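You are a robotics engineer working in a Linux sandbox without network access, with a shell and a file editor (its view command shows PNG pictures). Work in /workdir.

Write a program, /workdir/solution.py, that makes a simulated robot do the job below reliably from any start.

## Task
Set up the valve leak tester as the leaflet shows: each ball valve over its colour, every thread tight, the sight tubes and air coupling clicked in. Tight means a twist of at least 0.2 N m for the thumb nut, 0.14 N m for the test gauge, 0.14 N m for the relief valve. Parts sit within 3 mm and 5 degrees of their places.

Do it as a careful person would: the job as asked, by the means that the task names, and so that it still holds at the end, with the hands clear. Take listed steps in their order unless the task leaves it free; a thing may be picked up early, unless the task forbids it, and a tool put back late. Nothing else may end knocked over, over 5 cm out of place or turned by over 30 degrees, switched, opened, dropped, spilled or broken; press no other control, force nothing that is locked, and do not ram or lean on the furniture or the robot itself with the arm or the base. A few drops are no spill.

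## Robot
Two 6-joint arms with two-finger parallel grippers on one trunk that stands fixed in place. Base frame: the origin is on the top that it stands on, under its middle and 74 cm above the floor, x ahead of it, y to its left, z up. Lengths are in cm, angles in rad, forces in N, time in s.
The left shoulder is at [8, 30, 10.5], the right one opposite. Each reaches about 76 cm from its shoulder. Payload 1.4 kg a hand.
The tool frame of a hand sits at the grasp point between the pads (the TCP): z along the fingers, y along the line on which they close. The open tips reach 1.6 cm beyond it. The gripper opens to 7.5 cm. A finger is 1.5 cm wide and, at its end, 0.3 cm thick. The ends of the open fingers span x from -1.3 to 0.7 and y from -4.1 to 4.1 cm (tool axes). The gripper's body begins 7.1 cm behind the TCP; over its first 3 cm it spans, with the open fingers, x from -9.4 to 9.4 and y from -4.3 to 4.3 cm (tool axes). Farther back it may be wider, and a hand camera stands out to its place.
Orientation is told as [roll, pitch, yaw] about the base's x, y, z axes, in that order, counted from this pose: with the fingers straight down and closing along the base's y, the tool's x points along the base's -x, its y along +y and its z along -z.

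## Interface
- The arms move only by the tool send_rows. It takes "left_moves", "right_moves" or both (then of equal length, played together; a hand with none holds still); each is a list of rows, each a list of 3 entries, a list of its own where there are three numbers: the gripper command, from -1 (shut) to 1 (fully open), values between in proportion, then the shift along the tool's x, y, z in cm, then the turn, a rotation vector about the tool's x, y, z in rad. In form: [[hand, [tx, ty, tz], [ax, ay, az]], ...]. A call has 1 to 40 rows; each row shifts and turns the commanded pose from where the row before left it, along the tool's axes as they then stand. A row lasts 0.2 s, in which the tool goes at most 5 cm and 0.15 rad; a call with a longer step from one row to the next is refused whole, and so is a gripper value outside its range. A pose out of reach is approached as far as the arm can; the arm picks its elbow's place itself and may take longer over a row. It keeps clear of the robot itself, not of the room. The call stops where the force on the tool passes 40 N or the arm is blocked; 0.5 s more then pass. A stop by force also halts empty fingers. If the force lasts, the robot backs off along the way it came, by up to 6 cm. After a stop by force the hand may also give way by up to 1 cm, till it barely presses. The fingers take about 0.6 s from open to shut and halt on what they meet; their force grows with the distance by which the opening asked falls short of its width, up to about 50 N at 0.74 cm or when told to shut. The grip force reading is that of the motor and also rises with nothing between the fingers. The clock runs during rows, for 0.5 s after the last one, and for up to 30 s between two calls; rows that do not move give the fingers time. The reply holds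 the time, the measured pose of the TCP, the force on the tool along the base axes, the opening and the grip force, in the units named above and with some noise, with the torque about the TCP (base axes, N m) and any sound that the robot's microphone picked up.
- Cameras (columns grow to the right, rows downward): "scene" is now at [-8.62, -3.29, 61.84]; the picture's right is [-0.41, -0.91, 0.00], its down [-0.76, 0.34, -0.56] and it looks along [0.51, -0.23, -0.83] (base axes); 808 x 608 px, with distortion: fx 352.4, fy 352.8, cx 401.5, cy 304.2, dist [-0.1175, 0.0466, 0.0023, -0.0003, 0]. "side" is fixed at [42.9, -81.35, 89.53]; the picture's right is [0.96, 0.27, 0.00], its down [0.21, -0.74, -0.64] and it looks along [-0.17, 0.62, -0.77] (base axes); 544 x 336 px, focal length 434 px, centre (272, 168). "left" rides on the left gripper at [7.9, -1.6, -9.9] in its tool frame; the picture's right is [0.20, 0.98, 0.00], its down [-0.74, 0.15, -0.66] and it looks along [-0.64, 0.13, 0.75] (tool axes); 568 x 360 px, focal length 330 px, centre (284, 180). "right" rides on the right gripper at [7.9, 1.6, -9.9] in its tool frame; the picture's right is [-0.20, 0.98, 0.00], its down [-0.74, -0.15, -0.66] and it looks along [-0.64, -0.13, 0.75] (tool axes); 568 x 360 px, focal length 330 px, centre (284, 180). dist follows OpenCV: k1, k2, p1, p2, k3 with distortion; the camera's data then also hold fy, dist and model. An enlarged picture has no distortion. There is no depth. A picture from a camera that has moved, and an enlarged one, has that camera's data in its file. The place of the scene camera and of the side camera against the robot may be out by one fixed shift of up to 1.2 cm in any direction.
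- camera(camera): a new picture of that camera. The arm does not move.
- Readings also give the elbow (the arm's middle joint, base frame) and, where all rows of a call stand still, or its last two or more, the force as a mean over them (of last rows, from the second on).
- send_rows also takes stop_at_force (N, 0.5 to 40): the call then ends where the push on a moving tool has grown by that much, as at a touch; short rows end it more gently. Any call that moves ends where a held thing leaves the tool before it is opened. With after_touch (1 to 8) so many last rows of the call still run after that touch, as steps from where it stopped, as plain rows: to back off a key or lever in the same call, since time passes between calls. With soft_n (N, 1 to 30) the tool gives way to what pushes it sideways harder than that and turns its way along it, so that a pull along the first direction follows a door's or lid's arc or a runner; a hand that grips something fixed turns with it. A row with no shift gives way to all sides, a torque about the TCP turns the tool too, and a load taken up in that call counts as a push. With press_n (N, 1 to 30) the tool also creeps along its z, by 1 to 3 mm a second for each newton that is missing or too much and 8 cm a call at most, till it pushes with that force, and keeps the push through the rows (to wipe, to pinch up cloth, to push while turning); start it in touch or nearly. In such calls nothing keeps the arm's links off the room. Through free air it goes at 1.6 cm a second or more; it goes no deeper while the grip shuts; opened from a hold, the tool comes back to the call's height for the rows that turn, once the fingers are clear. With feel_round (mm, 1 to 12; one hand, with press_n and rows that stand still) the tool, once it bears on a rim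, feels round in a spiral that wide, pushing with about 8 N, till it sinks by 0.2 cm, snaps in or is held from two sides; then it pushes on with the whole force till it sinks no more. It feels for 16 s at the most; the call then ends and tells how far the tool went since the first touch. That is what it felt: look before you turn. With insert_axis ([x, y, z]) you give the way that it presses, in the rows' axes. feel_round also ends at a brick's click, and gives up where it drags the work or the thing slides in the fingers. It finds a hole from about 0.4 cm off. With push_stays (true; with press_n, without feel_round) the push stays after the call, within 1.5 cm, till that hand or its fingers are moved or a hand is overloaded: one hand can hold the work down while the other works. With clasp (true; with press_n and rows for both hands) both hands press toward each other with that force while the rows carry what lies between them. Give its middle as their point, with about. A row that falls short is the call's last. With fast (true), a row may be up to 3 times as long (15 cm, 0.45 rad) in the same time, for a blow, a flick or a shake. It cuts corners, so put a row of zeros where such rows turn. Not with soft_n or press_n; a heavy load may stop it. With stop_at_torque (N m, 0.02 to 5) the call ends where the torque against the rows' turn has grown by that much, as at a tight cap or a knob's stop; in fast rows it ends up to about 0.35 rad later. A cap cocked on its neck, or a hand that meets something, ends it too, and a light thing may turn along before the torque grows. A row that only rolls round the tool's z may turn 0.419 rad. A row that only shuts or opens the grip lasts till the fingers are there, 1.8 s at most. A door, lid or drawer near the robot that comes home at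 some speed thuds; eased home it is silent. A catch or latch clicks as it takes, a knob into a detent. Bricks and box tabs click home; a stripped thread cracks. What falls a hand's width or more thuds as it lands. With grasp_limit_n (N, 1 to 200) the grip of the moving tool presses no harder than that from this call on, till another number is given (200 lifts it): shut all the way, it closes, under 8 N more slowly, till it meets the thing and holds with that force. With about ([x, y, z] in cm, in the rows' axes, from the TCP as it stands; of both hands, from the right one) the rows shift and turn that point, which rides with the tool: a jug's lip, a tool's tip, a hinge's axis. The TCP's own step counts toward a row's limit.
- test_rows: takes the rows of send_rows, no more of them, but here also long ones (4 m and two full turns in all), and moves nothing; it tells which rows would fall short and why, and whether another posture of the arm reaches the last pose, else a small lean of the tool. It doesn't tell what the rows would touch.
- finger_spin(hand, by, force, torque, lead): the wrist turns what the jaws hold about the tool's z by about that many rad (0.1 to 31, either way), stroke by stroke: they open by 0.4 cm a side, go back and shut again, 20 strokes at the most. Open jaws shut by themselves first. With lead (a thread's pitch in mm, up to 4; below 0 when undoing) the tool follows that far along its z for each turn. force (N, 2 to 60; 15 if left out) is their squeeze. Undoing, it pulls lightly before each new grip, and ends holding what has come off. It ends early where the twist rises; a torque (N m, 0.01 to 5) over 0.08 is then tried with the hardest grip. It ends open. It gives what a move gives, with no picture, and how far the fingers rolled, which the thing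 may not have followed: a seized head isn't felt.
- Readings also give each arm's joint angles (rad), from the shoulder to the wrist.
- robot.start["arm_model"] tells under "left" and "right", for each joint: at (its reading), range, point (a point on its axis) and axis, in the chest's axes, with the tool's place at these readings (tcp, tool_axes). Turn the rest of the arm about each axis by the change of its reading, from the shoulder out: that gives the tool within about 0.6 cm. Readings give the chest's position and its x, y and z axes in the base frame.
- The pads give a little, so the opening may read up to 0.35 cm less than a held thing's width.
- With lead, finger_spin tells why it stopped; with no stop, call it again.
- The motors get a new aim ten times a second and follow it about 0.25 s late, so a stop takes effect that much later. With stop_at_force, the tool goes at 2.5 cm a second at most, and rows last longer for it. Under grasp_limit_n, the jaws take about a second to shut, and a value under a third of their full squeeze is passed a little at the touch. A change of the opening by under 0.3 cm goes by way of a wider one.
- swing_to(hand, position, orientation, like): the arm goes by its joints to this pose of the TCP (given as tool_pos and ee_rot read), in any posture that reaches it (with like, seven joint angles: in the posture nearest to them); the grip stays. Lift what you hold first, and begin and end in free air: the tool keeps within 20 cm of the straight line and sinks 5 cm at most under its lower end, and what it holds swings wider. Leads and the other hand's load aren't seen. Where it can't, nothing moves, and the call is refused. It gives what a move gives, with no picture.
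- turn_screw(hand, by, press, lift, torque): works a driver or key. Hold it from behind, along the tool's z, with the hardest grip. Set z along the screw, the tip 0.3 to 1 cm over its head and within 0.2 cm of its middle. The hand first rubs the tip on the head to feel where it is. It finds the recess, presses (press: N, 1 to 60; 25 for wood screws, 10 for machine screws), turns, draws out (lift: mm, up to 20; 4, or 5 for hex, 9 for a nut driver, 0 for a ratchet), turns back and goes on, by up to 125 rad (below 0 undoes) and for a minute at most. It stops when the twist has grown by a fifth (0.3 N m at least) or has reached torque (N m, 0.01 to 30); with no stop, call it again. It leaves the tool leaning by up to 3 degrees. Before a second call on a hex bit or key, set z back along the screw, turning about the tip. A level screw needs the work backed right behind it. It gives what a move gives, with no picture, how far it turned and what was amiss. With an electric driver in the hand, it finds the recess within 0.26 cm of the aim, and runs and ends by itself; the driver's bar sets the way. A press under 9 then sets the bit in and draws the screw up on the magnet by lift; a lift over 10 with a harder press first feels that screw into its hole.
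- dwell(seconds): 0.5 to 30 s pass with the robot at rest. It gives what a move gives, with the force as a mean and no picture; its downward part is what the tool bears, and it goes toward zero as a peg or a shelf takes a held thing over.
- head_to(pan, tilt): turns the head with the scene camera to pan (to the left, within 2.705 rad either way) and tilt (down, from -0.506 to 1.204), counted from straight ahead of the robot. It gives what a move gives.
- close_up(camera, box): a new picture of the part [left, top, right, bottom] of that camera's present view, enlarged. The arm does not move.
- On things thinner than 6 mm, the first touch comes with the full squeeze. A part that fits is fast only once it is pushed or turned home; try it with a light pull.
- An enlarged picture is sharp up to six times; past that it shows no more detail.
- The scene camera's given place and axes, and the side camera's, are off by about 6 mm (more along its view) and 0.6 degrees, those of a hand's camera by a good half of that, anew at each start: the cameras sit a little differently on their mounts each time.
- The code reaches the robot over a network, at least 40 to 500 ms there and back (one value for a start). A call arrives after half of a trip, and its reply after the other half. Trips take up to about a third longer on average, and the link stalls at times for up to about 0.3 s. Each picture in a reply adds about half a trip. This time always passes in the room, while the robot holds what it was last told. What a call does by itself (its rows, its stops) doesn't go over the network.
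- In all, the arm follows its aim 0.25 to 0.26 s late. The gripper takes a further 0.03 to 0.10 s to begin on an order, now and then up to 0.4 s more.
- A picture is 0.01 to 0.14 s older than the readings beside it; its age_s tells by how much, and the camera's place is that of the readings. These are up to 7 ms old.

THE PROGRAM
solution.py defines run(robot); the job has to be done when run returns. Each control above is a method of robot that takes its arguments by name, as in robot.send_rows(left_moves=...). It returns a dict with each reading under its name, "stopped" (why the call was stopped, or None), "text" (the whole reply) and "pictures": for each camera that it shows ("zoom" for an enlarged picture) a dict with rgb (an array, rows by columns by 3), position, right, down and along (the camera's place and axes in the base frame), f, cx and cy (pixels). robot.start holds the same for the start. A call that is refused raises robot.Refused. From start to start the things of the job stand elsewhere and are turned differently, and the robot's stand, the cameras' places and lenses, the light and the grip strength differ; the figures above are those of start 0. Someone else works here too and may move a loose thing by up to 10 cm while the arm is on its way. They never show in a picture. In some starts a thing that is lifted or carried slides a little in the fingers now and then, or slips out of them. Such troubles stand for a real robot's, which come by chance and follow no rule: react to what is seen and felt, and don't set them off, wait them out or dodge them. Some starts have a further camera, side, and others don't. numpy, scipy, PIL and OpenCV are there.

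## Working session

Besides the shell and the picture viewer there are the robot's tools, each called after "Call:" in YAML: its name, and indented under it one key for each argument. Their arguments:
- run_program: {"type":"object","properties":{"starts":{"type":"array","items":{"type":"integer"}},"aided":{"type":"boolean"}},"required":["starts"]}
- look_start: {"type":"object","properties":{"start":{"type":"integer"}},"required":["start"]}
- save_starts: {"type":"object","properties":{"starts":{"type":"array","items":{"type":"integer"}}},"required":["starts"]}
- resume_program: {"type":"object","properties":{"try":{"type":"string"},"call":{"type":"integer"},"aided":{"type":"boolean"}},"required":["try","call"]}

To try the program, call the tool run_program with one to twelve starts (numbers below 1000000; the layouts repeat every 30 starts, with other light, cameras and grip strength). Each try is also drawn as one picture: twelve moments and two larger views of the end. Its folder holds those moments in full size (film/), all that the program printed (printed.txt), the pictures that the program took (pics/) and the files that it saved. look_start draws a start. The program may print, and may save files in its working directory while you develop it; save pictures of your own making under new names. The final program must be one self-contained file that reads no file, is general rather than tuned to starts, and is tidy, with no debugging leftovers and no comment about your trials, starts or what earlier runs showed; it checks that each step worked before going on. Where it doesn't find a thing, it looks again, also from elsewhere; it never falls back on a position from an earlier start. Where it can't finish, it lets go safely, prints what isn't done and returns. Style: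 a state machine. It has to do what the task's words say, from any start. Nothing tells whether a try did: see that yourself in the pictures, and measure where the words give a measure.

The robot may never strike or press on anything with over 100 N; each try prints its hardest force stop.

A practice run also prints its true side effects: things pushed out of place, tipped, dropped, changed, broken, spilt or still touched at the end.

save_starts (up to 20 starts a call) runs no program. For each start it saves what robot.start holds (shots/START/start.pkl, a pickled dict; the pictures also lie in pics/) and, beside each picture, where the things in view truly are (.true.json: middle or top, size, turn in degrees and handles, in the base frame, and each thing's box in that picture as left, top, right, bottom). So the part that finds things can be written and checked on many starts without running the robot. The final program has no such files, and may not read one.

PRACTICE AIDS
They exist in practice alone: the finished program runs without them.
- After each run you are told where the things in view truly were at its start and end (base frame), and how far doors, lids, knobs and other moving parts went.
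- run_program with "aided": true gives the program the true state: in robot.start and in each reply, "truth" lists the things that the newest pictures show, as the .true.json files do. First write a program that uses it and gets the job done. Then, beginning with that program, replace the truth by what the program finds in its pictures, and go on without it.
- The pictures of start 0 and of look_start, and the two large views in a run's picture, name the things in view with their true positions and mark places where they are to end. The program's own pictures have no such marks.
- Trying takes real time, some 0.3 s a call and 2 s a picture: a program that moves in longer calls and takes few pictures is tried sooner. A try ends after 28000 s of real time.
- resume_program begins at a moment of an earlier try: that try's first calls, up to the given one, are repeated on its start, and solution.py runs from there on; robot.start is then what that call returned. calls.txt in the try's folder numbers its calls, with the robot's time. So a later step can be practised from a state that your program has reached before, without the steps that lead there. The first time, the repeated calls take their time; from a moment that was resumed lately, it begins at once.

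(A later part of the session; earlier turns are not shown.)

View /workdir/tmp/m.png

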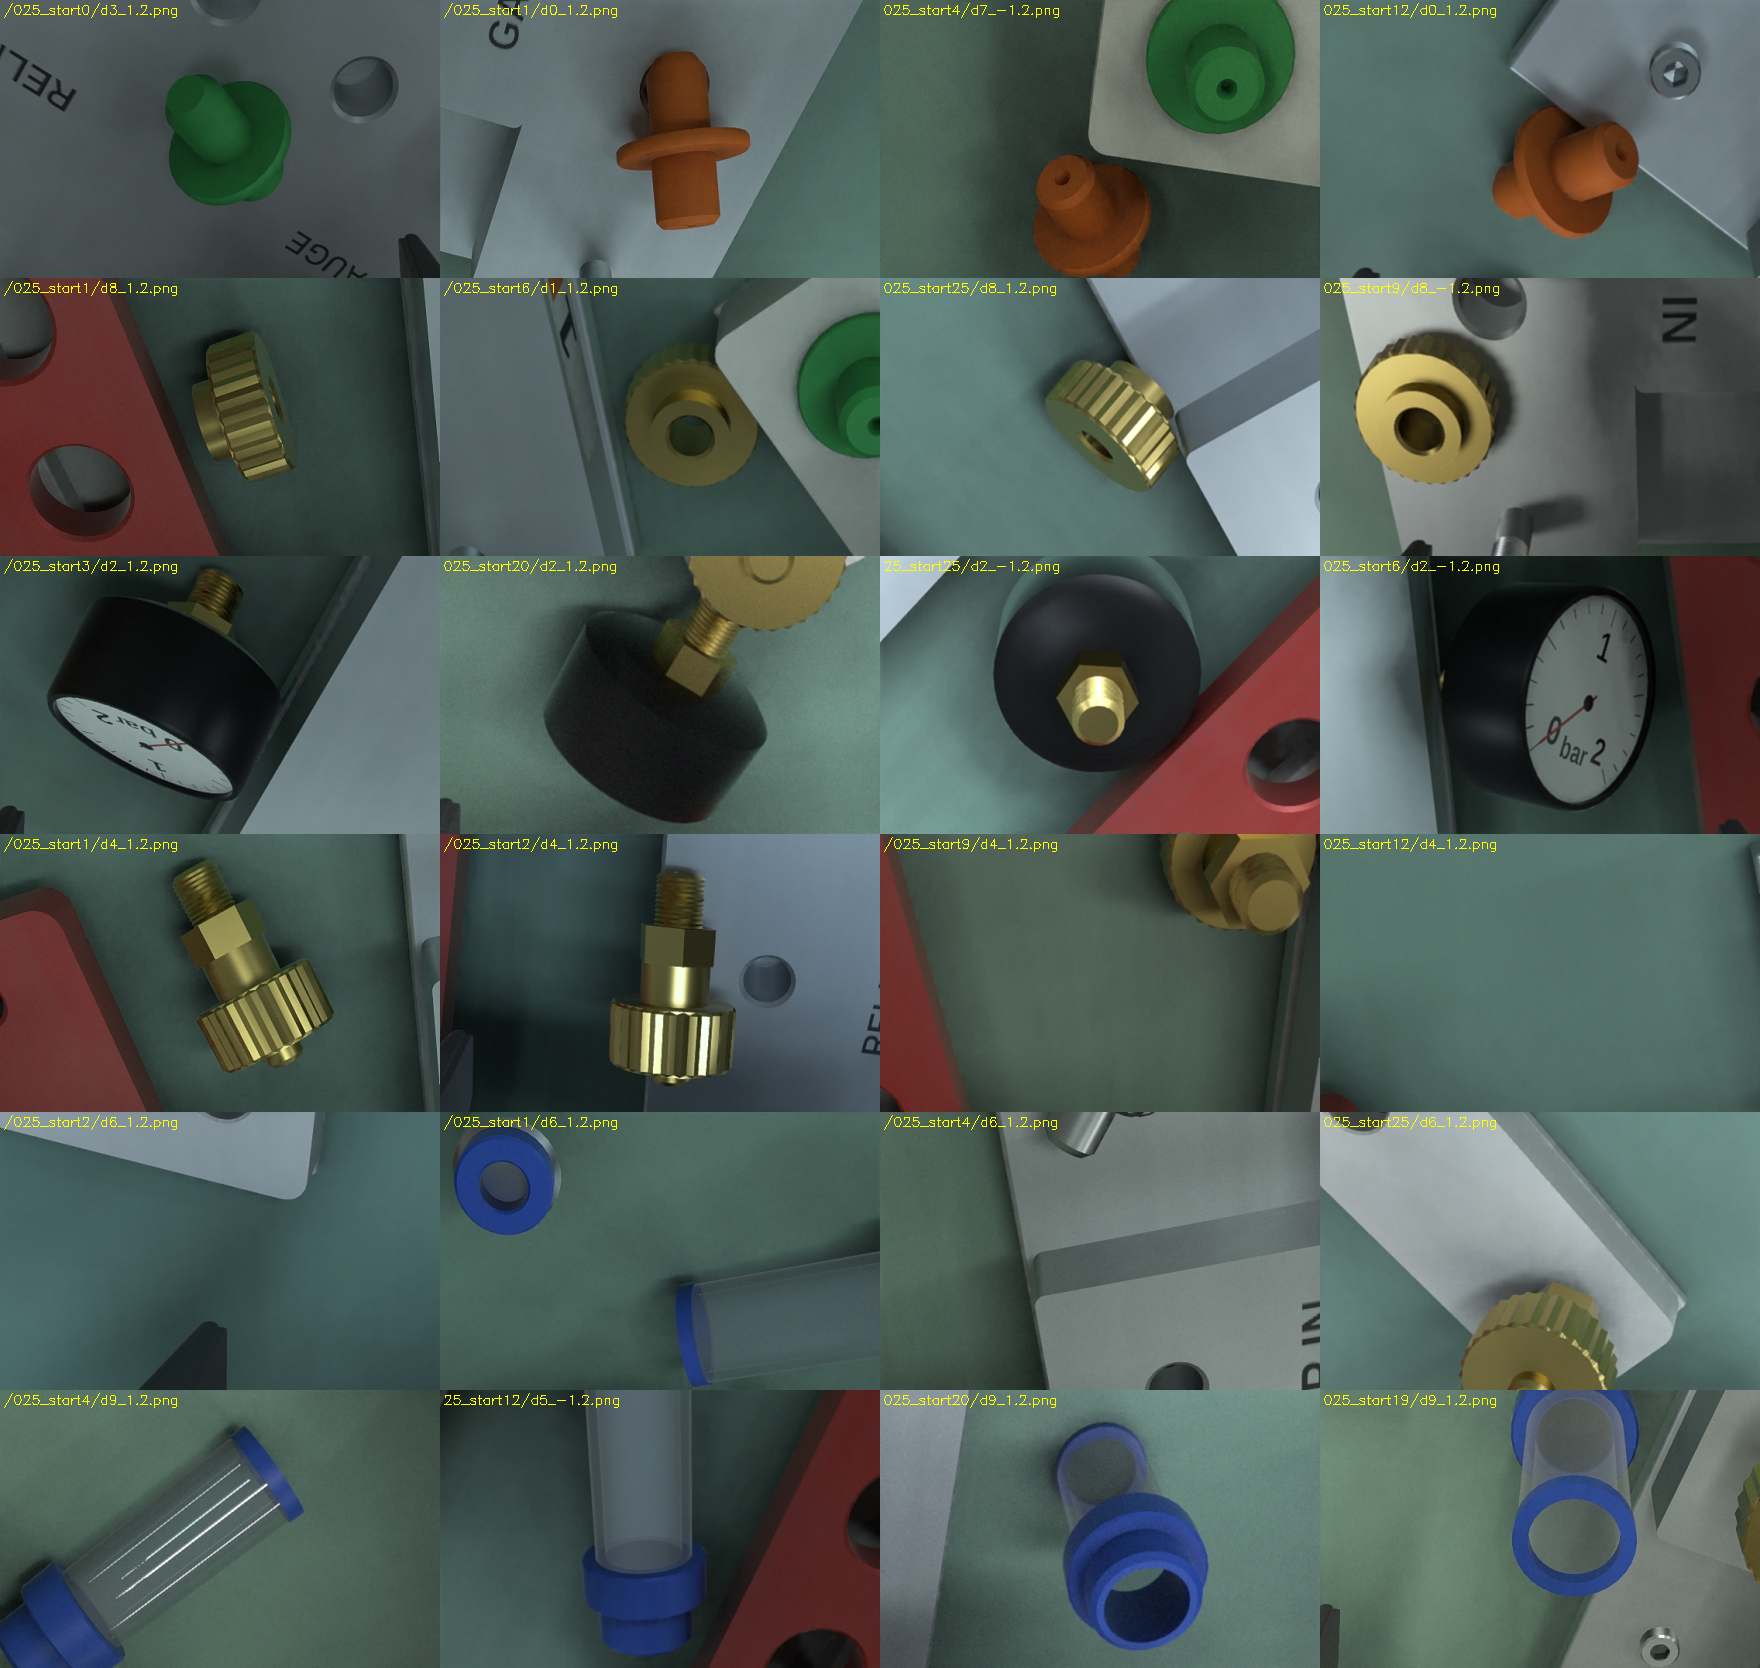

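```bash
cd /workdir && ls && wc -l src/*.py && cat build.py && cat src/a_head.py src/b_shape.py
```

```text
base0.py
base1.py
build.py
cal1.py
cal2.py
col0.py
dev.py
dev_fit.py
dev_fit2.py
dev_models.py
exp1.py
exp2.py
exp3.py
exp4.py
exp_drop.py
exp_self.py
exp_spin.py
fin1.py
fin2.py
full.py
geo1.py
geo2.py
ins.py
kin0.py
lag0.py
lag1.py
lg.sh
misses.py
mock.py
mont.py
off.py
pics
runs
seats.py
seg.sh
shots
slides.py
solution.py
src
start0
t1.py
t10.py
t11.py
t12.py
t13.py
t2.py
t3.py
t4.py
t5.py
t6.py
t7.py
t8.py
t9.py
t_col.py
t_find.py
t_self.py
t_self2.py
tmp
truth.py
vis0.py
  159 src/a_head.py
  116 src/b_shape.py
  129 src/c_models.py
  127 src/d_view.py
  315 src/e_world.py
  219 src/f_arm.py
  345 src/g_job.py
  388 src/h_job.py
 1798 total
import glob,sys
parts=sorted(glob.glob('/workdir/src/[a-y]_*.py'))
code=''.join(open(p).read() for p in parts)
if __name__=='__main__':
    extra=''.join('\n\n'+open(f).read() for f in sys.argv[1:])
    open('/workdir/solution.py','w').write(code+extra); print(len((code+extra).splitlines()),'lines')
"""Sets up the valve leak tester: valves, clamp plate, thumb nuts, fittings, sight tubes.

Lengths are in cm, angles in rad, forces in N.  Every thing has a small edge and colour
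model.  A Kalman filter fits these models to the pictures and, along with the places of
the things, learns how far the arm and its camera are from what the motors read.
"""
from dataclasses import dataclass
from itertools import product

import cv2
import numpy as np
from scipy.optimize import linear_sum_assignment
from scipy.spatial import ConvexHull
from scipy.spatial.transform import Rotation

PI = np.pi
UP = np.array([0., 0., 1.])
FINGERS_DOWN = np.diag([-1., 1., -1.])


# ---------------------------------------------------------------- frames

def rot(vector):
    return cv2.Rodrigues(np.asarray(vector, float))[0]


def rot_x(angle):
    return rot([angle, 0, 0])


def rot_y(angle):
    return rot([0, angle, 0])


def rot_z(angle):
    return rot([0, 0, angle])


def turn_of(matrix):
    return Rotation.from_matrix(matrix).as_rotvec()


def frame(place=(0, 0, 0), axes=np.eye(3)):
    pose = np.eye(4)
    pose[:3, :3], pose[:3, 3] = axes, place
    return pose


def inverse(pose):
    return frame(-pose[:3, :3].T @ pose[:3, 3], pose[:3, :3].T)


def apply(pose, points):
    return np.asarray(points, float) @ pose[:3, :3].T + pose[:3, 3]


def shifted(pose, step):
    return frame(pose[:3, 3] + step, pose[:3, :3])


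def norm(vector):
    return np.linalg.norm(vector, axis=-1)


def unit(vector):
    return vector / (norm(vector)[..., None] + 1e-12)


def lean_of(pose):
    """Angle between the z axis of a pose and the vertical."""
    return np.arccos(np.clip(pose[2, 2], -1, 1))


# ---------------------------------------------------------------- kinematics

class Kinematics:
    """Joints: yaw, shoulder, elbow, wrist pitch, wrist yaw, roll; alike for both arms."""
    LOW = np.array([-2.58, -1.535, 0.30, -1.535, 0.035, -2.059])
    HIGH = np.array([2.58, 2.059, 3.054, 1.535, 3.106, 2.059])
    WRIST_TO_TCP = np.array([-4.4, 0, -16.63])
    GIVE = 1 / np.array([8000, 8000, 8000, 1000, 1000, 1000])
    LINK_MASSES = (1.3, 1.0, 0.45, 0.4, 0.7)

    def __init__(self, hand):
        self.side = 1. if hand == 'left' else -1.
        self.base = np.array([6, 30 * self.side, 10.5])

    def from_reading(self, angles):
        q = np.array(angles, float)[[0, 1, 3, 4, 5, 6]]
        q[0] *= -self.side
        q[4] = self.side * (q[4] - PI / 2) + PI / 2
        q[5] *= self.side
        return q

    def chain(self, q):
        """The tool's pose, and a point and the axis of each joint."""
        column = rot_z(q[0])
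        shoulder = self.base + column @ [2, 0, 0]
        upper = column @ rot_y(q[1])
        elbow = shoulder + upper @ [0, 0, 26.4]
        fore = upper @ rot_y(q[2] - PI / 2)
        pitch = elbow + fore @ [24.5, 0, 6.0]
        link = fore @ rot_y(q[3] - PI / 2)
        wrist = pitch + link @ [0, 0, -7.4]
        hand = link @ rot_x(q[4] - PI / 2) @ rot_z(q[5])
        tool = frame(wrist + hand @ self.WRIST_TO_TCP, hand @ FINGERS_DOWN)
        points = np.array([self.base, shoulder, elbow, pitch, wrist, wrist])
        axes = np.array([UP, column[:, 1], column[:, 1], column[:, 1], link[:, 0], hand[:, 2]])
        return tool, points, axes

    def forward(self, q):
        return self.chain(q)[0]

    def solve(self, tool):
        """Joint angles for a pose; the elbow falls below its range if the pose is too far."""
        hand = tool[:3, :3] @ FINGERS_DOWN
        wrist = tool[:3, 3] - hand @ self.WRIST_TO_TCP - self.base
        yaw = np.arctan2(wrist[1], wrist[0])
        local = rot_z(-yaw) @ hand
        pitch = np.arctan2(local[0, 2], local[2, 2])
        out = np.hypot(wrist[0], wrist[1]) - 2 + 7.4 * np.sin(pitch)
        high = wrist[2] + 7.4 * np.cos(pitch)
        upper, fore = 26.4, np.hypot(24.5, 6)
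        bend = np.arccos(np.clip((out ** 2 + high ** 2 - upper ** 2 - fore ** 2) / (2 * upper * fore), -1, 1))
        shoulder = np.arctan2(out, high) - np.arctan2(fore * np.sin(bend), upper + fore * np.cos(bend))
        elbow = bend + np.arctan2(6, 24.5)
        return np.array([yaw, shoulder, elbow, pitch + PI - shoulder - elbow,
                         PI / 2 - np.arcsin(np.clip(local[1, 2], -1, 1)), np.arctan2(local[1, 0], local[1, 1])])

    def margin(self, q):
        return min((q - self.LOW).min(), (self.HIGH - q).min())

    def weight_torques(self, q):
        tool, points, axes = self.chain(q)
        centres = [(points[1] + points[2]) / 2, (points[2] + points[3]) / 2, points[3], points[4],
                   apply(tool, [-3, 0, -9])]
        torques = np.zeros(6)
        for link, (mass, centre) in enumerate(zip(self.LINK_MASSES, centres)):
            lever = (np.cross(centre - points, -0.098 * mass * UP) * axes).sum(1)
            torques[:link + 2] += lever[:link + 2]
        return torques

    def yielding(self, q, force, point):
        """How far the soft joints give way to an upward force on a point of the tool."""
        tool, points, axes = self.chain(q)
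        return self.GIVE * force * np.cross(axes, apply(tool, point) - points)[:, 2]

    def bearing(self, place):
        return np.arctan2(place[1] - self.base[1], place[0] - self.base[0])

    def distance(self, place):
        return norm(np.asarray(place)[:2] - self.base[:2])

    def around(self, bearing, distance, height):
        return np.array([self.base[0] + distance * np.cos(bearing), self.base[1] + distance * np.sin(bearing), height])

    def pose(self, place, yaw=0., tilt=0.):
        """Fingers down, turned by yaw from the outward direction and tipped about the closing line."""
        return frame(place, rot_z(self.bearing(place) + yaw) @ rot_y(-tilt) @ FINGERS_DOWN)


# ---------------------------------------------------------------- models of the things

MAT, GREY, BLACK, ORANGE, GREEN, BLUE, RED, BRASS, ANY_VALVE = range(9)
VALVE_COLOURS = {BLACK: 'black', ORANGE: 'orange', GREEN: 'green'}


def ring(radius, height, centre=(0, 0), count=24):
    angle = (np.arange(count) + .5) * 2 * PI / count
    outward = np.c_[np.cos(angle), np.sin(angle), np.zeros(count)]
    return outward * radius + [*centre, height], outward


class Shape:
    """Edges, coloured spots and solids of one rigid thing, in its own frame."""

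    def __init__(self):
        self.edges = np.zeros((0, 9))     # point, direction, side from which it shows
        self.spots = np.zeros((0, 7))     # point, side from which it shows, colour
        self.walls = []                   # cylinders whose outline shows: x, y, radius, bottom, top
        self.drums = []                   # cylinders that hide what lies behind
        self.bumps = np.zeros((0, 3))     # points that the gripper has to keep away from
        self.blocks = []                  # convex solids, as planes

    def add_edges(self, points, direction, side=(0, 0, 0)):
        self.edges = np.vstack([self.edges, np.hstack(np.broadcast_arrays(points, direction, side))])
        self.bumps = np.vstack([self.bumps, points[::2]])

    def add_spots(self, points, colour, side=UP):
        points, side = np.broadcast_arrays(np.atleast_2d(points), side)
        self.spots = np.vstack([self.spots, np.c_[points, side, np.full(len(points), colour)]])

    def line(self, start, end, count, trim=.4):
        start, end = np.array(start, float), np.array(end, float)
        along = trim + (np.arange(count) + .5) / count * (norm(end - start) - 2 * trim)
        self.add_edges(start + along[:, None] * unit(end - start), unit(end - start))

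    def outline(self, corners, height, counts, trim=.4):
        for start, end, count in zip(corners, corners[1:] + corners[:1], counts):
            self.line([*start, height], [*end, height], count, trim)

    def circle(self, radius, height, centre=(0, 0), count=20, facing=0):
        points, outward = ring(radius, height, centre, count)
        self.add_edges(points, np.cross(UP, outward), outward * facing)

    def solid(self, corners):
        planes = np.unique(np.round(ConvexHull(corners).equations, 5), axis=0)
        self.blocks.append(planes + [0, 0, 0, .03])

    def box(self, xs, ys, zs):
        self.solid([(x, y, z) for x in xs for y in ys for z in zs])

    def slab(self, half_length, half_width, bottom, top, counts, trim):
        corners = [(-half_length, -half_width), (half_length, -half_width),
                   (half_length, half_width), (-half_length, half_width)]
        self.outline(corners, top, counts * 2, trim)
        self.box((-half_length, half_length), (-half_width, half_width), (bottom, top))

    def drum(self, radius, bottom, top, colour=None, centre=(0, 0), count=24, solid=True, rims=(1, 0)):
        """A cylinder; of each rim the near half (1), far half (-1), all (0) or nothing (None) shows."""
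        self.walls.append((*centre, radius, bottom, top))
        self.bumps = np.vstack([self.bumps] + [ring(radius, height, centre, 10)[0] for height in np.arange(top, bottom, -1)])
        if solid:
            self.drums.append((*centre, radius - .03, bottom + .02, top - .02))
        for height, facing in zip((bottom, top), rims):
            if facing is not None:
                self.circle(radius, height, centre, count, facing)
        if colour is not None:
            points, outward = ring(radius, (bottom + top) / 2, centre, 12)
            self.add_spots(points, colour, outward)

    def face(self, radius, height, colour, centre=(0, 0), count=10):
        self.add_spots(ring(radius, height, centre, count)[0], colour)

    def edges_from(self, eye):
        """All edges as seen from a point, with the outlines of the cylinders."""
        edges = [self.edges]
        for x, y, radius, bottom, top in self.walls:
            to_eye = eye[:2] - [x, y]
            spread = np.arccos(min(1., radius / (norm(to_eye) + 1e-9)))
            count = 1 if top - bottom < .55 else 5
            heights = bottom + (np.arange(count) + 1) / (count + 1) * (top - bottom)
            for angle in np.arctan2(to_eye[1], to_eye[0]) + np.array([-spread, spread]):
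                edges.append([[x + radius * np.cos(angle), y + radius * np.sin(angle), z, 0, 0, 1, 0, 0, 0]
                              for z in heights])
        return np.vstack(edges)

    def hides(self, eye, points):
        """Which of the points lie behind this shape, seen from the eye."""
        rays = points - eye + 1e-9
        hidden = np.zeros(len(points), bool)
        for planes in self.blocks:
            slope = rays @ planes[:, :3].T
            reach = -(planes[:, :3] @ eye + planes[:, 3]) / slope
            hidden |= np.where(slope < 0, reach, 0).max(1).clip(0) < np.where(slope > 0, reach, 1).min(1).clip(None, 1)
        for x, y, radius, bottom, top in self.drums:
            offset, square = eye[:2] - [x, y], (rays[:, :2] ** 2).sum(1)
            middle = -(rays[:, :2] @ offset) / square
            half = np.sqrt((middle ** 2 - (offset @ offset - radius ** 2) / square).clip(0))
            levels = (np.array([[bottom], [top]]) - eye[2]) / rays[:, 2]
            hidden |= np.maximum(middle - half, levels.min(0)).clip(0) < np.minimum(middle + half, levels.max(0)).clip(None, 1)
        return hidden


class Balls(Shape):
    """A part of the robot, as far as it hides things: rows of x, y, z and radius."""

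    def __init__(self, balls):
        super().__init__()
        self.balls = balls

    def hides(self, eye, points):
        rays, centres = points - eye, self.balls[:, :3] - eye
        shares = (rays @ centres.T / (rays ** 2).sum(1)[:, None]).clip(0, 1)
        return (norm(shares[..., None] * rays[:, None] - centres) < self.balls[:, 3]).any(1)
```

```bash
cd /workdir && cat src/c_models.py src/d_view.py
```

```text
BLOCK_TOP = 2.8
HOLES = [3.6 * (i - 2.5) for i in range(6)]
STUDS = (-13.8, 13.8)
PORTS = {'gauge': (-7.8, 6.4), 'relief valve': (1.0, 6.4), 'coupling': (8.4, 6.4)}
FLANGE = 0.3
PLATE_THICKNESS = 1.2


def manifold_shape():
    """Origin: on the top face, amid the six holes; x towards the air port, y towards the ports."""
    shape = Shape()
    shape.outline([(-15.45, -2.82), (15.45, -2.82), (15.45, 2.82), (10.83, 2.82), (10.83, 8.87),
                   (-10.83, 8.87), (-10.83, 2.82), (-15.45, 2.82)], 0, (60, 12, 9, 12, 44, 12, 9, 12))
    shape.outline([(-15.63, -2.97), (15.63, -2.97), (15.63, 9.03), (-15.63, 9.03)], -2.07, (0, 16, 30, 16))
    shape.box((-15.45, 15.45), (-2.82, 2.82), (-BLOCK_TOP, 0))
    shape.box((-10.83, 10.83), (0, 8.87), (-BLOCK_TOP, 0))
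    for x in HOLES:
        shape.circle(.64, 0, (x, 0))
    for port in PORTS.values():
        shape.circle(.52, 0, port)
    for x in STUDS:
        shape.drum(.385, 0, 3.0, centre=(x, 0), count=12, rims=(1, None))
        shape.circle(.4, -1.77, (np.sign(x) * 13.46, 6.5), 12)
    shape.add_spots([(x, y, 0) for x in np.linspace(-14.5, 14.5, 9) for y in (-2, 2)], GREY)
    shape.add_spots([(x, y, 0) for x in np.linspace(-10, 10, 7) for y in (4.5, 8)], GREY)
    shape.add_spots([(x, y, -2) for x in (-14.7, 14.7) for y in (5, 8.3)], GREY)
    return shape


def plate_shape():
    """Origin: in the middle of the underside."""
    shape = Shape()
    shape.slab(15.2, 2.2, 0, PLATE_THICKNESS, (50, 8), .7)
    for x in HOLES:
        shape.circle(1.025, PLATE_THICKNESS, (x, 0), 24)
    for x in STUDS:
        shape.circle(.43, PLATE_THICKNESS, (x, 0), 16)
    shape.add_spots([(x, y, PLATE_THICKNESS) for x in np.linspace(-14.4, 14.4, 9) for y in (-1.5, 1.5)], RED)
    return shape


def tray_shape(half_length, half_width, height, pockets):
    """Origin: in the middle of the top face."""
    shape = Shape()
    shape.slab(half_length, half_width, -height, 0, (26, int(4 * half_width)), .6)
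    spots = np.array([(x, y, 0) for x in np.linspace(-1, 1, 7) * (half_length - .45)
                      for y in np.linspace(-1, 1, 5 if half_width > 3 else 2) * (half_width - .4)])
    shape.add_spots([spot for spot in spots if norm(np.array(pockets) - spot[:2]).min() > 1.7], GREY)
    return shape


def valve_shape(colour):
    """The turned parts have their origin on the axis, at the shoulder on which they sit."""
    shape = Shape()
    shape.drum(.58, -1.7, 0, rims=(None, None))
    shape.drum(1.325, 0, .24, count=28, rims=(1, -1))
    shape.drum(.645, .24, 1.58, colour, count=16, rims=(1, None))
    shape.circle(.55, 1.67, count=16, facing=-1)
    shape.circle(.16, 1.67, count=8)
    shape.face(1., .24, colour)
    shape.face(.38, 1.67, colour, count=4)
    return shape


def nut_shape():
    shape = Shape()
    shape.drum(1.4, .63, 1.5, count=32, rims=(1, None))
    shape.circle(1.38, 1.5, count=32, facing=-1)
    shape.circle(.41, 1.5, count=16)
    shape.face(.88, 1.5, BRASS, count=12)
    return shape


def gauge_shape():
    shape = Shape()
    shape.drum(2.09, .85, 2.8, BLACK, count=40, rims=(1, None))
    shape.circle(2.06, 2.8, count=40, facing=-1)
    shape.circle(1.9, 2.8, count=40)
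    shape.face(1.1, 2.8, GREY)
    return shape


def relief_shape():
    shape = Shape()
    shape.drums.append((0, 0, .7, 0, 1.6))
    shape.drum(1.28, 1.57, 2.7, count=32)
    shape.drum(.385, 2.7, 3.02, count=12)
    shape.face(.85, 2.7, BRASS, count=12)
    return shape


def coupling_shape():
    shape = Shape()
    shape.drum(.85, 0, 2.07, count=20)
    shape.drum(.8, 2.12, 2.43, count=20, rims=(None, 0))
    shape.circle(.385, 2.43, count=12)
    shape.face(.58, 2.43, BLUE)
    return shape


def tube_shape():
    shape = Shape()
    shape.drum(1.275, 0, .85, BLUE, count=28, rims=(1, -1))
    shape.drum(1.03, 4.98, 5.28, count=28, solid=False, rims=(1, -1))
    shape.circle(.78, 5.28, count=24, facing=1)
    shape.circle(.78, 4.98, count=24, facing=-1)
    shape.face(.9, 5.2, BLUE, count=12)
    shape.bumps = np.vstack([shape.bumps] + [ring(1., height, count=10)[0] for height in (2, 3, 4)])
    return shape


def finger_shape(side):
    """In tool axes, y counted from the finger's inner face."""
    def corners(*points):
        return np.array(points) * [1, side, 1]
    tip_out, knee, heel, root = corners((.56, .3, 1.78), (.6, .76, -.92), (.66, 2.47, -5.14), (.66, 2.47, -5.9))
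    tip_in, tip_far, slant, back = corners((.56, 0, 1.78), (-.46, 0, 1.78), (-1.7, .02, .5), (-4.81, .22, -3))
    far_out = corners((-.46, .2, 1.78), (-1.7, .4, .5), (-4.81, 1, -3))
    middle_in, root_in = corners((.59, .12, -.92), (.66, .34, -5.9))
    shape = Shape()
    for start, end, count in ((tip_out, knee, 20), (knee, heel, 30), (tip_in, tip_far, 6), (tip_far, slant, 12),
                              (slant, back, 30), (tip_in, root_in, 28)):
        shape.line(start, end, count, .15)
    shape.line(tip_out, tip_in, 3, .07)
    shape.solid([tip_out, knee, middle_in, tip_in, tip_far, slant, *far_out[:2]])
    shape.solid([knee, middle_in, heel, root, root_in, slant, back, *far_out[1:]])
    return shape


# ---------------------------------------------------------------- pictures

def log_colour(rgb):
    """Per pixel: red against green, blue against green, and the brightest channel, as logarithms."""
    level = np.log(rgb.astype(np.float32) + 6)
    return np.dstack([level[..., 0] - level[..., 1], level[..., 2] - level[..., 1], level.max(2)])


def mat_colour(rgb):
    """The colour of the green bench mat, which serves as this camera's white balance."""
    colours = log_colour(cv2.blur(rgb, (5, 5)))[::3, ::3].reshape(-1, 3)
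    greenness = -(colours[:, 0] + colours[:, 1]) / 2
    colours = colours[(greenness > .11) & (greenness < .32) & (colours[:, 2] > 4)]
    if len(colours) < 1500:
        return None
    centre = np.median(colours, 0)
    for _ in range(4):
        spread = norm((colours - centre)[:, :2])
        centre = np.median(colours[spread <= np.percentile(spread, 60)], 0)
    return centre


def ramp(value, zero, one):
    return np.clip((value - zero) / (one - zero), 0, 1)


class View:
    """One picture, freed of distortion, with its colour and edge maps."""

    def __init__(self, picture, mat, eye):
        rgb = picture['rgb']
        self.eye, self.mat = eye, mat
        self.focal = picture['f']
        self.centre = np.array([picture['cx'] - .5, picture['cy'] - .5])
        if picture.get('dist') is not None:
            ideal = np.array([[self.focal, 0, self.centre[0]], [0, self.focal, self.centre[1]], [0, 0, 1]])
            lens = ideal.copy()
            lens[1, 1] = picture.get('fy', self.focal)
            rgb = cv2.undistort(rgb, lens, np.array(picture['dist'], float), None, ideal)
        self.rgb = rgb
        self.size = np.array(rgb.shape[1::-1])
        self.smooth = cv2.GaussianBlur(np.sqrt(rgb.astype(np.float32) / 255), (0, 0), .7)
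        self.colours = self.classify()
        self.edge_maps = None

    @staticmethod
    def given_pose(picture):
        left, _, right = np.linalg.svd(np.array([picture['right'], picture['down'], picture['along']], float).T)
        return frame(picture['position'], left @ right)

    def classify(self):
        red, blue, light = np.moveaxis(log_colour(cv2.GaussianBlur(self.rgb, (0, 0), .8)) - self.mat, 2, 0)
        red, blue = red - .2, blue - .08
        green, tint = -(red + blue) / 2, np.hypot(red, blue)
        maps = {MAT: ramp(np.hypot(red + .2, blue + .08), .16, .08) * ramp(light, -1.2, -.9),
                GREY: ramp(green, .1, .06) * ramp(tint, .3, .2) * ramp(light, -.75, -.5),
                BLACK: ramp(light, -.6, -.85) * ramp(tint, .4, .3),
                ORANGE: ramp(red, .25, .4) * ramp(blue, -.25, -.4),
                GREEN: ramp(green, .28, .42) * ramp(red, -.25, -.4),
                BLUE: ramp(blue, .15, .35) * ramp(red, .15, 0),
                RED: ramp(red, .35, .6) * ramp(blue, -.45, -.3),
                BRASS: ramp(blue, -.18, -.33) * ramp(red, -.2, -.08) * ramp(red, .45, .3)}
        maps[ANY_VALVE] = np.max([maps[colour] for colour in VALVE_COLOURS], 0)
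        return np.array([maps[colour] for colour in sorted(maps)], np.float32)

    def pixels(self, points):
        """Pixels of points that are given in the camera's frame."""
        return points[..., :2] / np.maximum(points[..., 2:], 1e-3) * self.focal + self.centre

    def project(self, points):
        return self.pixels(apply(inverse(self.eye.pose()), points))

    def contains(self, pixels, border=4):
        return ((pixels > border) & (pixels < self.size - 1 - border)).all(-1)

    def colour_at(self, pixels, colours):
        column, row = pixels.round().astype(int).T
        return self.colours[colours, row, column]

    def nearest_edges(self, pixels, normals, spread):
        """For each pixel the offset along its normal to a nearby edge, and a weight of trust."""
        reach = int(np.ceil(2.5 * spread))
        steps = np.arange(-2 * reach - 2, 2 * reach + 3) * .5
        along = normals[:, ::-1] * [1, -1]
        profile = 0
        for aside in (-1, 0, 1):
            at = (pixels[:, None] + aside * along[:, None] + steps[:, None] * normals[:, None]).astype(np.float32)
            profile = profile + cv2.remap(self.smooth, at[..., 0], at[..., 1], cv2.INTER_LINEAR,
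                                          borderMode=cv2.BORDER_REPLICATE) / 3
        slope = profile[:, 2:] - profile[:, :-2]
        strength = np.sqrt(slope.mean(2) ** 2 + 4 * slope.var(2))
        before, here, after = strength[:, :-2], strength[:, 1:-1], strength[:, 2:]
        peak = (here >= before) & (here > after)
        offsets = steps[2:-2] + .25 * peak * (before - after) / np.minimum(before - 2 * here + after, -1e-9)
        weights = peak * here ** 2 / (here ** 2 + .015 ** 2) * np.exp(-.5 * (offsets / spread) ** 2)
        best = np.arange(len(pixels)), weights.argmax(1)
        return offsets[best], weights[best]

    def edge_map(self, direction):
        """How strongly each pixel lies on an edge whose normal has one of eight directions."""
        if self.edge_maps is None:
            dx, dy = (cv2.Sobel(self.smooth, cv2.CV_32F, *order) / 8 for order in ((1, 0), (0, 1)))
            xx, xy, yy = (dx * dx).mean(2), (dx * dy).mean(2), (dy * dy).mean(2)
            self.edge_maps = []
            for angle in np.arange(8) * PI / 8:
                cos, sin = float(np.cos(angle)), float(np.sin(angle))
                across = (cos * cos * xx + 2 * cos * sin * xy + sin * sin * yy).clip(0)
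                edge = (np.sqrt(across) - np.sqrt((xx + yy - across).clip(0))).clip(0)
                self.edge_maps.append(cv2.GaussianBlur(edge / (edge + .01), (0, 0), 1.3))
        return self.edge_maps[direction]

    def best_shift(self, pixels, normals, spots, colours, reach):
        """The shift in the picture at which the given edges and coloured spots match best."""
        def summed(layers, indices, places):
            total = np.zeros((2 * reach + 1,) * 2, np.float32)
            inside = self.contains(places, 0)
            for index in np.unique(indices[inside]):
                layer = np.pad(layers(index), reach)
                for x, y in places[inside & (indices == index)].round().astype(int):
                    total += layer[y:y + 2 * reach + 1, x:x + 2 * reach + 1]
            return total / max(len(places), 1)
        directions = np.round(np.arctan2(normals[:, 1], normals[:, 0]) / PI * 8).astype(int) % 8
        score = summed(self.edge_map, directions, pixels) + .4 * summed(self.colours.__getitem__, colours, spots)
        row, column = np.unravel_index(score.argmax(), score.shape)
        return np.array([column - reach, row - reach]), score.max()
```

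```bash
cd /workdir && cat src/e_world.py
```

```text
# ---------------------------------------------------------------- the filter

FIXED = (0, 0, 0, 0, 0, 0)
ROUGHLY_PLACED = (1., 1., .02, .002, .002, .1)
SEATED = (.03, .03, .02, .01, .01, 0)


class Node:
    """A thing or camera whose pose in its parent's frame is estimated."""

    def __init__(self, world, name, parent, local, doubt, shape=None):
        self.world, self.name, self.shape = world, name, shape
        self.slots = world.new_slots(6)
        self.put(parent, local, doubt)
        world.nodes.append(self)

    def put(self, parent, local, doubt):
        self.parent, self.local = parent, local
        self.world.forget(self.slots, doubt)

    def move_to(self, parent, pose, doubt):
        """Hangs the node on another parent; the pose is given in the base frame."""
        self.put(parent, inverse(parent.pose()) @ pose if parent else pose, doubt)

    def loosen(self, doubt):
        self.world.covariance[self.slots, self.slots] += np.square(doubt)

    def stepped(self):
        step = self.world.step[self.slots]
        return frame(self.local[:3, 3] + step[:3], rot(step[3:]) @ self.local[:3, :3])

    def commit(self):
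        self.local = self.stepped()

    def pose(self):
        return self.parent.pose() @ self.stepped() if self.parent else self.stepped()

    def place(self):
        return self.pose()[:3, 3]

    def family(self):
        return [self] + [member for node in self.world.nodes if node.parent is self for member in node.family()]

    def add_slopes(self, slopes, points, directions):
        """Adds how far points on this node go along the directions for a step of each unknown."""
        axes = self.parent.pose()[:3, :3] if self.parent else np.eye(3)
        slopes[:, self.slots] += np.c_[directions @ axes, np.cross(points - self.place(), directions) @ axes]
        if self.parent:
            self.parent.add_slopes(slopes, points, directions)


class Tool:
    """The true pose of the tool: the joint readings plus offset, sag, play and a passing error."""
    OFFSET = np.full(6, .035)
    SAG = np.array([0, .012, .008, .008, .008, 0])
    PLAY = np.array([.004, .002, .002, .002, .004, .004])
    PASSING = np.array([.002, .002, .002, .003, .003, .004])
    name, shape, parent = 'tool', None, None

    def __init__(self, world, kinematics, joints):
        self.world, self.kinematics = world, kinematics
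        self.slots = world.new_slots(24)
        world.forget(self.slots, np.r_[self.OFFSET, self.SAG, self.PLAY, self.PASSING])
        self.errors = np.zeros((4, 6))
        self.joints, self.sides, self.cache = joints, np.zeros(6), (None, None)
        world.nodes.append(self)

    def factors(self, joints, sides):
        sag = self.kinematics.weight_torques(joints) / [1, 5, 5, 2, 1, 1] - [0, 1.2, 1, 0, 0, 0]
        return np.array([np.ones(6), sag, sides, np.ones(6)])

    def set_joints(self, joints, sides):
        self.kept(np.exp(-np.abs(joints - self.joints).max() / .5 - np.abs(sides - self.sides) / 4))
        self.joints, self.sides, self.cache = joints, sides.copy(), (None, None)

    def kept(self, share):
        """Keeps a share of the passing error and makes room for a new one."""
        slots, covariance = self.slots[18:], self.world.covariance
        self.errors[3] *= share
        covariance[slots] *= np.reshape(share, (-1, 1))
        covariance[:, slots] *= share
        covariance[slots, slots] += (1 - np.square(share)) * self.PASSING ** 2
        self.cache = (None, None)

    def state(self):
        errors = self.errors + self.world.step[self.slots].reshape(4, 6)
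        if self.cache[0] != errors.tobytes():
            factors = self.factors(self.joints, self.sides)
            self.cache = errors.tobytes(), (*self.kinematics.chain(self.joints + (errors * factors).sum(0)), factors)
        return self.cache[1]

    def pose(self):
        return self.state()[0]

    def commit(self):
        self.errors += self.world.step[self.slots].reshape(4, 6)

    def joints_for(self, pose, sides):
        """The readings at which the tool truly has this pose."""
        true = self.kinematics.solve(pose)
        return true - (self.errors * self.factors(true, sides)).sum(0)

    def add_slopes(self, slopes, points, directions):
        _, origins, axes, factors = self.state()
        per_joint = (np.cross(points[:, None] - origins, directions[:, None]) * axes).sum(2)
        slopes[:, self.slots] += (per_joint[:, None] * factors).reshape(-1, 24)


def unhidden(screens, eye, points):
    shown = np.ones(len(points), bool)
    for shape, to_shape in screens:
        if shown.any():
            shown[shown] = ~shape.hides(apply(to_shape, eye), apply(to_shape, points[shown]))
    return shown


class Sight:
    """The edges and spots of one thing that a view should show."""

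    def __init__(self, view, thing, screens):
        self.view, self.thing = view, thing
        pose, camera = thing.pose(), view.eye.pose()
        eye = apply(inverse(pose), camera[:3, 3])
        edges, spots = thing.shape.edges_from(eye), thing.shape.spots
        points, sides = np.vstack([edges[:, :3], spots[:, :3]]), np.vstack([edges[:, 6:], spots[:, 3:6]])
        placed = apply(pose, points)
        seen = apply(inverse(camera), placed)
        pixels = view.pixels(seen)
        facing = ((eye - points) * sides).sum(1) >= 0
        shown = facing & (seen[:, 2] > 3) & view.contains(pixels)
        if view.eye.parent:
            shown &= seen[:, 1] < .4 * seen[:, 2]
        shown[shown] = unhidden(screens, camera[:3, 3], placed[shown])
        self.share = shown.sum() / facing.sum()
        self.edges, self.spots = edges[shown[:len(edges)]], spots[shown[len(edges):]]

    def edge_pixels(self):
        pose = self.thing.pose()
        pixels = self.view.project(apply(pose, self.edges[:, :3]))
        ahead = self.view.project(apply(pose, self.edges[:, :3] + .01 * self.edges[:, 3:6]))
        return pixels, unit(ahead - pixels)[:, ::-1] * [-1, 1]

    def spot_pixels(self):
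        return self.view.project(apply(self.thing.pose(), self.spots[:, :3])), self.spots[:, 6].astype(int)

    def slopes(self, local_points, normals):
        """How far the pixels of these points go along the normals for a step of each unknown."""
        points, camera = apply(self.thing.pose(), local_points), self.view.eye.pose()
        seen = apply(inverse(camera), points)
        directions = np.c_[np.broadcast_to(normals, (len(seen), 2)), -(normals * seen[:, :2]).sum(1) / seen[:, 2]]
        directions = directions * self.view.focal / seen[:, 2:] @ camera[:3, :3].T
        slopes = np.zeros((len(points), len(self.thing.world.step)))
        self.thing.add_slopes(slopes, points, directions)
        self.view.eye.add_slopes(slopes, points, -directions)
        return slopes

    def edge_match(self):
        return self.view.nearest_edges(*self.edge_pixels(), 1.2)[1] if len(self.edges) else np.zeros(0)

    def colour_match(self):
        return self.view.colour_at(*self.spot_pixels())


class World:
    """All estimated poses with their joint covariance."""

    def __init__(self):
        self.nodes, self.covariance, self.step = [], np.zeros((0, 0)), np.zeros(0)
        self.random = np.random.default_rng(0)

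    def new_slots(self, count):
        self.covariance, self.step = np.pad(self.covariance, (0, count)), np.pad(self.step, (0, count))
        return np.arange(len(self.step) - count, len(self.step))

    def forget(self, slots, doubt):
        self.covariance[slots], self.covariance[:, slots] = 0, 0
        self.covariance[slots, slots] = np.square(doubt)

    def screens(self, eye):
        """All that may hide something from a camera; the forearm is behind the hand's camera."""
        return [(node.shape, inverse(node.pose())) for node in self.nodes
                if node.shape and not (eye.parent and node.name == 'forearm')]

    def sights(self, view, things):
        screens = self.screens(view.eye)
        return [Sight(view, thing, screens) for thing in things if thing.shape]

    def rate(self, view, things):
        """How well edges and colours match as things stand, and how many edge points show."""
        sights = self.sights(view, things)
        edges = np.concatenate([sight.edge_match() for sight in sights])
        colours = np.concatenate([sight.colour_match() for sight in sights])
        return edges.mean() if len(edges) else 0., colours.mean() if len(colours) > 2 else 1., len(edges)

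    def solve(self, slopes, offsets, weights):
        """The most likely step for these offsets; returns the covariance that goes with it."""
        used = np.flatnonzero(np.abs(slopes).max(0) > 1e-6)
        part, spread = slopes[:, used], self.covariance[:, used]
        information = part.T @ (part * weights[:, None])
        gain = spread @ np.linalg.inv(np.eye(len(used)) + information @ spread[used])
        self.step = gain @ (part.T @ (weights * (offsets + part @ self.step[used])))
        covariance = self.covariance - gain @ information @ spread.T
        return (covariance + covariance.T) / 2

    def guesses(self, view, sights):
        """Steps that bring the things near their match, from a search as wide as the doubt."""
        edges = [sight.edge_pixels() for sight in sights]
        spots = [sight.spot_pixels() for sight in sights]
        pixels, normals = (np.concatenate(parts) for parts in zip(*edges))
        spot_pixels, colours = (np.concatenate(parts) for parts in zip(*spots))
        slopes = np.array([np.vstack([sight.slopes(getattr(sight, kind)[:, :3], axis)
                                      for kind in ('edges', 'spots') for sight in sights]) for axis in np.eye(2)])
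        values, vectors = np.linalg.eigh(self.covariance)
        samples = (vectors * np.sqrt(values.clip(0))) @ self.random.normal(size=(len(values), 40))
        moves = (slopes @ samples).T
        warps = moves - moves.mean(1, keepdims=True)
        reach = int(np.clip(3 * moves.mean(1).std(0).max() + 5, 6, 90))
        count = int(np.clip(2 * warps.var(), 1, 40))
        warps[0] = 0
        found = []
        for warp in warps[:count]:
            shift, score = view.best_shift(pixels + warp[:len(pixels)], normals, spot_pixels + warp[len(pixels):],
                                           colours, reach)
            found.append((score, (warp + shift).T.ravel()))
        steps = []
        for _, offsets in sorted(found, key=lambda pair: -pair[0])[:1 + count // 10]:
            self.step = np.zeros_like(self.step)
            self.solve(slopes.reshape(len(offsets), -1), offsets, np.full(len(offsets), 5 / len(offsets)))
            steps.append(self.step)
        return steps

    def refine(self, view, things):
        covariance = self.covariance
        for spreads in ((3, 2.2, 1.6), (1.3, 1.1, 1.)):
            sights = [sight for sight in self.sights(view, things) if len(sight.edges)]
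            for spread in spreads if sights else ():
                edges = [sight.edge_pixels() for sight in sights]
                slopes = np.vstack([sight.slopes(sight.edges[:, :3], edge[1]) for sight, edge in zip(sights, edges)])
                offsets, weights = view.nearest_edges(*(np.concatenate(parts) for parts in zip(*edges)), spread)
                covariance = self.solve(slopes, offsets, weights / spread ** 2 / (1 + len(weights) / 150))
        return covariance

    def fit(self, view, things, least=.55, keep=True, anew=False):
        """Fits the things to the view; returns the match, or 0 and changes nothing if it is poor.

        With anew, the first thing's former place was only a guess from this view, and counts for nothing.
        """
        sights = self.sights(view, things)
        if sum(len(sight.edges) for sight in sights) < 25:
            return 0.
        best = (0., None, None)
        for step in self.guesses(view, sights):
            self.step = step
            covariance = self.refine(view, things)
            edges, colours, count = self.rate(view, things)
            if count >= 25 and colours > .5 and edges > max(least, best[0]):
                best = (edges, self.step, covariance)
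        if best[0] and keep:
            _, self.step, covariance = best
            if anew:
                things[0].loosen((20, 20, 0, 0, 0, 0))
                covariance = self.refine(view, things)
            self.covariance = covariance
            for node in self.nodes:
                node.commit()
        self.step = np.zeros_like(self.step)
        return best[0]


def search(view, thing, centre, radius, cell=.4, turns=72):
    """Slides and turns a thing's colours over the bench; returns the best scores with their poses."""
    pose, members = thing.pose(), thing.family()
    groups = []
    for member in members:
        spots = member.shape.spots[member.shape.spots[:, 5] > .5]
        points = apply(inverse(pose) @ member.pose(), spots[:, :3]) + pose[2, 3] * UP
        groups.append((int(spots[0, 6]), points, 1 if member is thing else 1.5 / (len(members) - 1)))
    low, high = groups[0][1].min(0) - 2.2, groups[0][1].max(0) + 2.2
    rim = [(x, y, (low[2] + high[2]) / 4) for i, x in enumerate(np.linspace(low[0], high[0], 8))
           for j, y in enumerate(np.linspace(low[1], high[1], 4)) if i in (0, 7) or j in (0, 3)]
    groups.append((MAT, np.array(rim), 1))
    inner = int(radius / cell)
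    border = int(max(norm(group[1][:, :2]).max() for group in groups) / cell) + 2
    ticks = np.arange(-inner - border, inner + border + 1) * cell
    grid = np.dstack(np.meshgrid(ticks + centre[0], ticks + centre[1], indexing='ij'))
    layers = {}

    def layer(colour, height):
        if (colour, height) not in layers:
            pixels = view.project(np.dstack([grid, np.full(grid.shape[:2], height)])).astype(np.float32)
            flat = cv2.remap(view.colours[colour], pixels[..., 0], pixels[..., 1], cv2.INTER_LINEAR)
            layers[colour, height] = cv2.GaussianBlur(flat, (0, 0), .6)
        return layers[colour, height]

    size = 2 * inner + 1
    scores, yaws = np.zeros((size, size), np.float32), np.zeros((size, size))
    for yaw in np.arange(turns) * 2 * PI / turns:
        score = np.ones_like(scores)
        for colour, points, weight in groups:
            total = np.zeros_like(scores)
            for x, y, z in points @ rot_z(yaw).T:
                row, column = border + round(x / cell), border + round(y / cell)
                total += layer(colour, round(z * 2) / 2)[row:row + size, column:column + size]
            score *= (total / len(points)) ** weight
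        yaws[score > scores] = yaw
        scores = np.maximum(scores, score)
    found = []
    for _ in range(4):
        row, column = np.unravel_index(scores.argmax(), scores.shape)
        found.append((scores[row, column] ** (1 / sum(group[2] for group in groups)),
                      frame([*grid[row + border, column + border], pose[2, 3]], rot_z(yaws[row, column]))))
        cv2.circle(scores, (int(column), int(row)), int(2.6 / cell), 0, -1)
    return found
```

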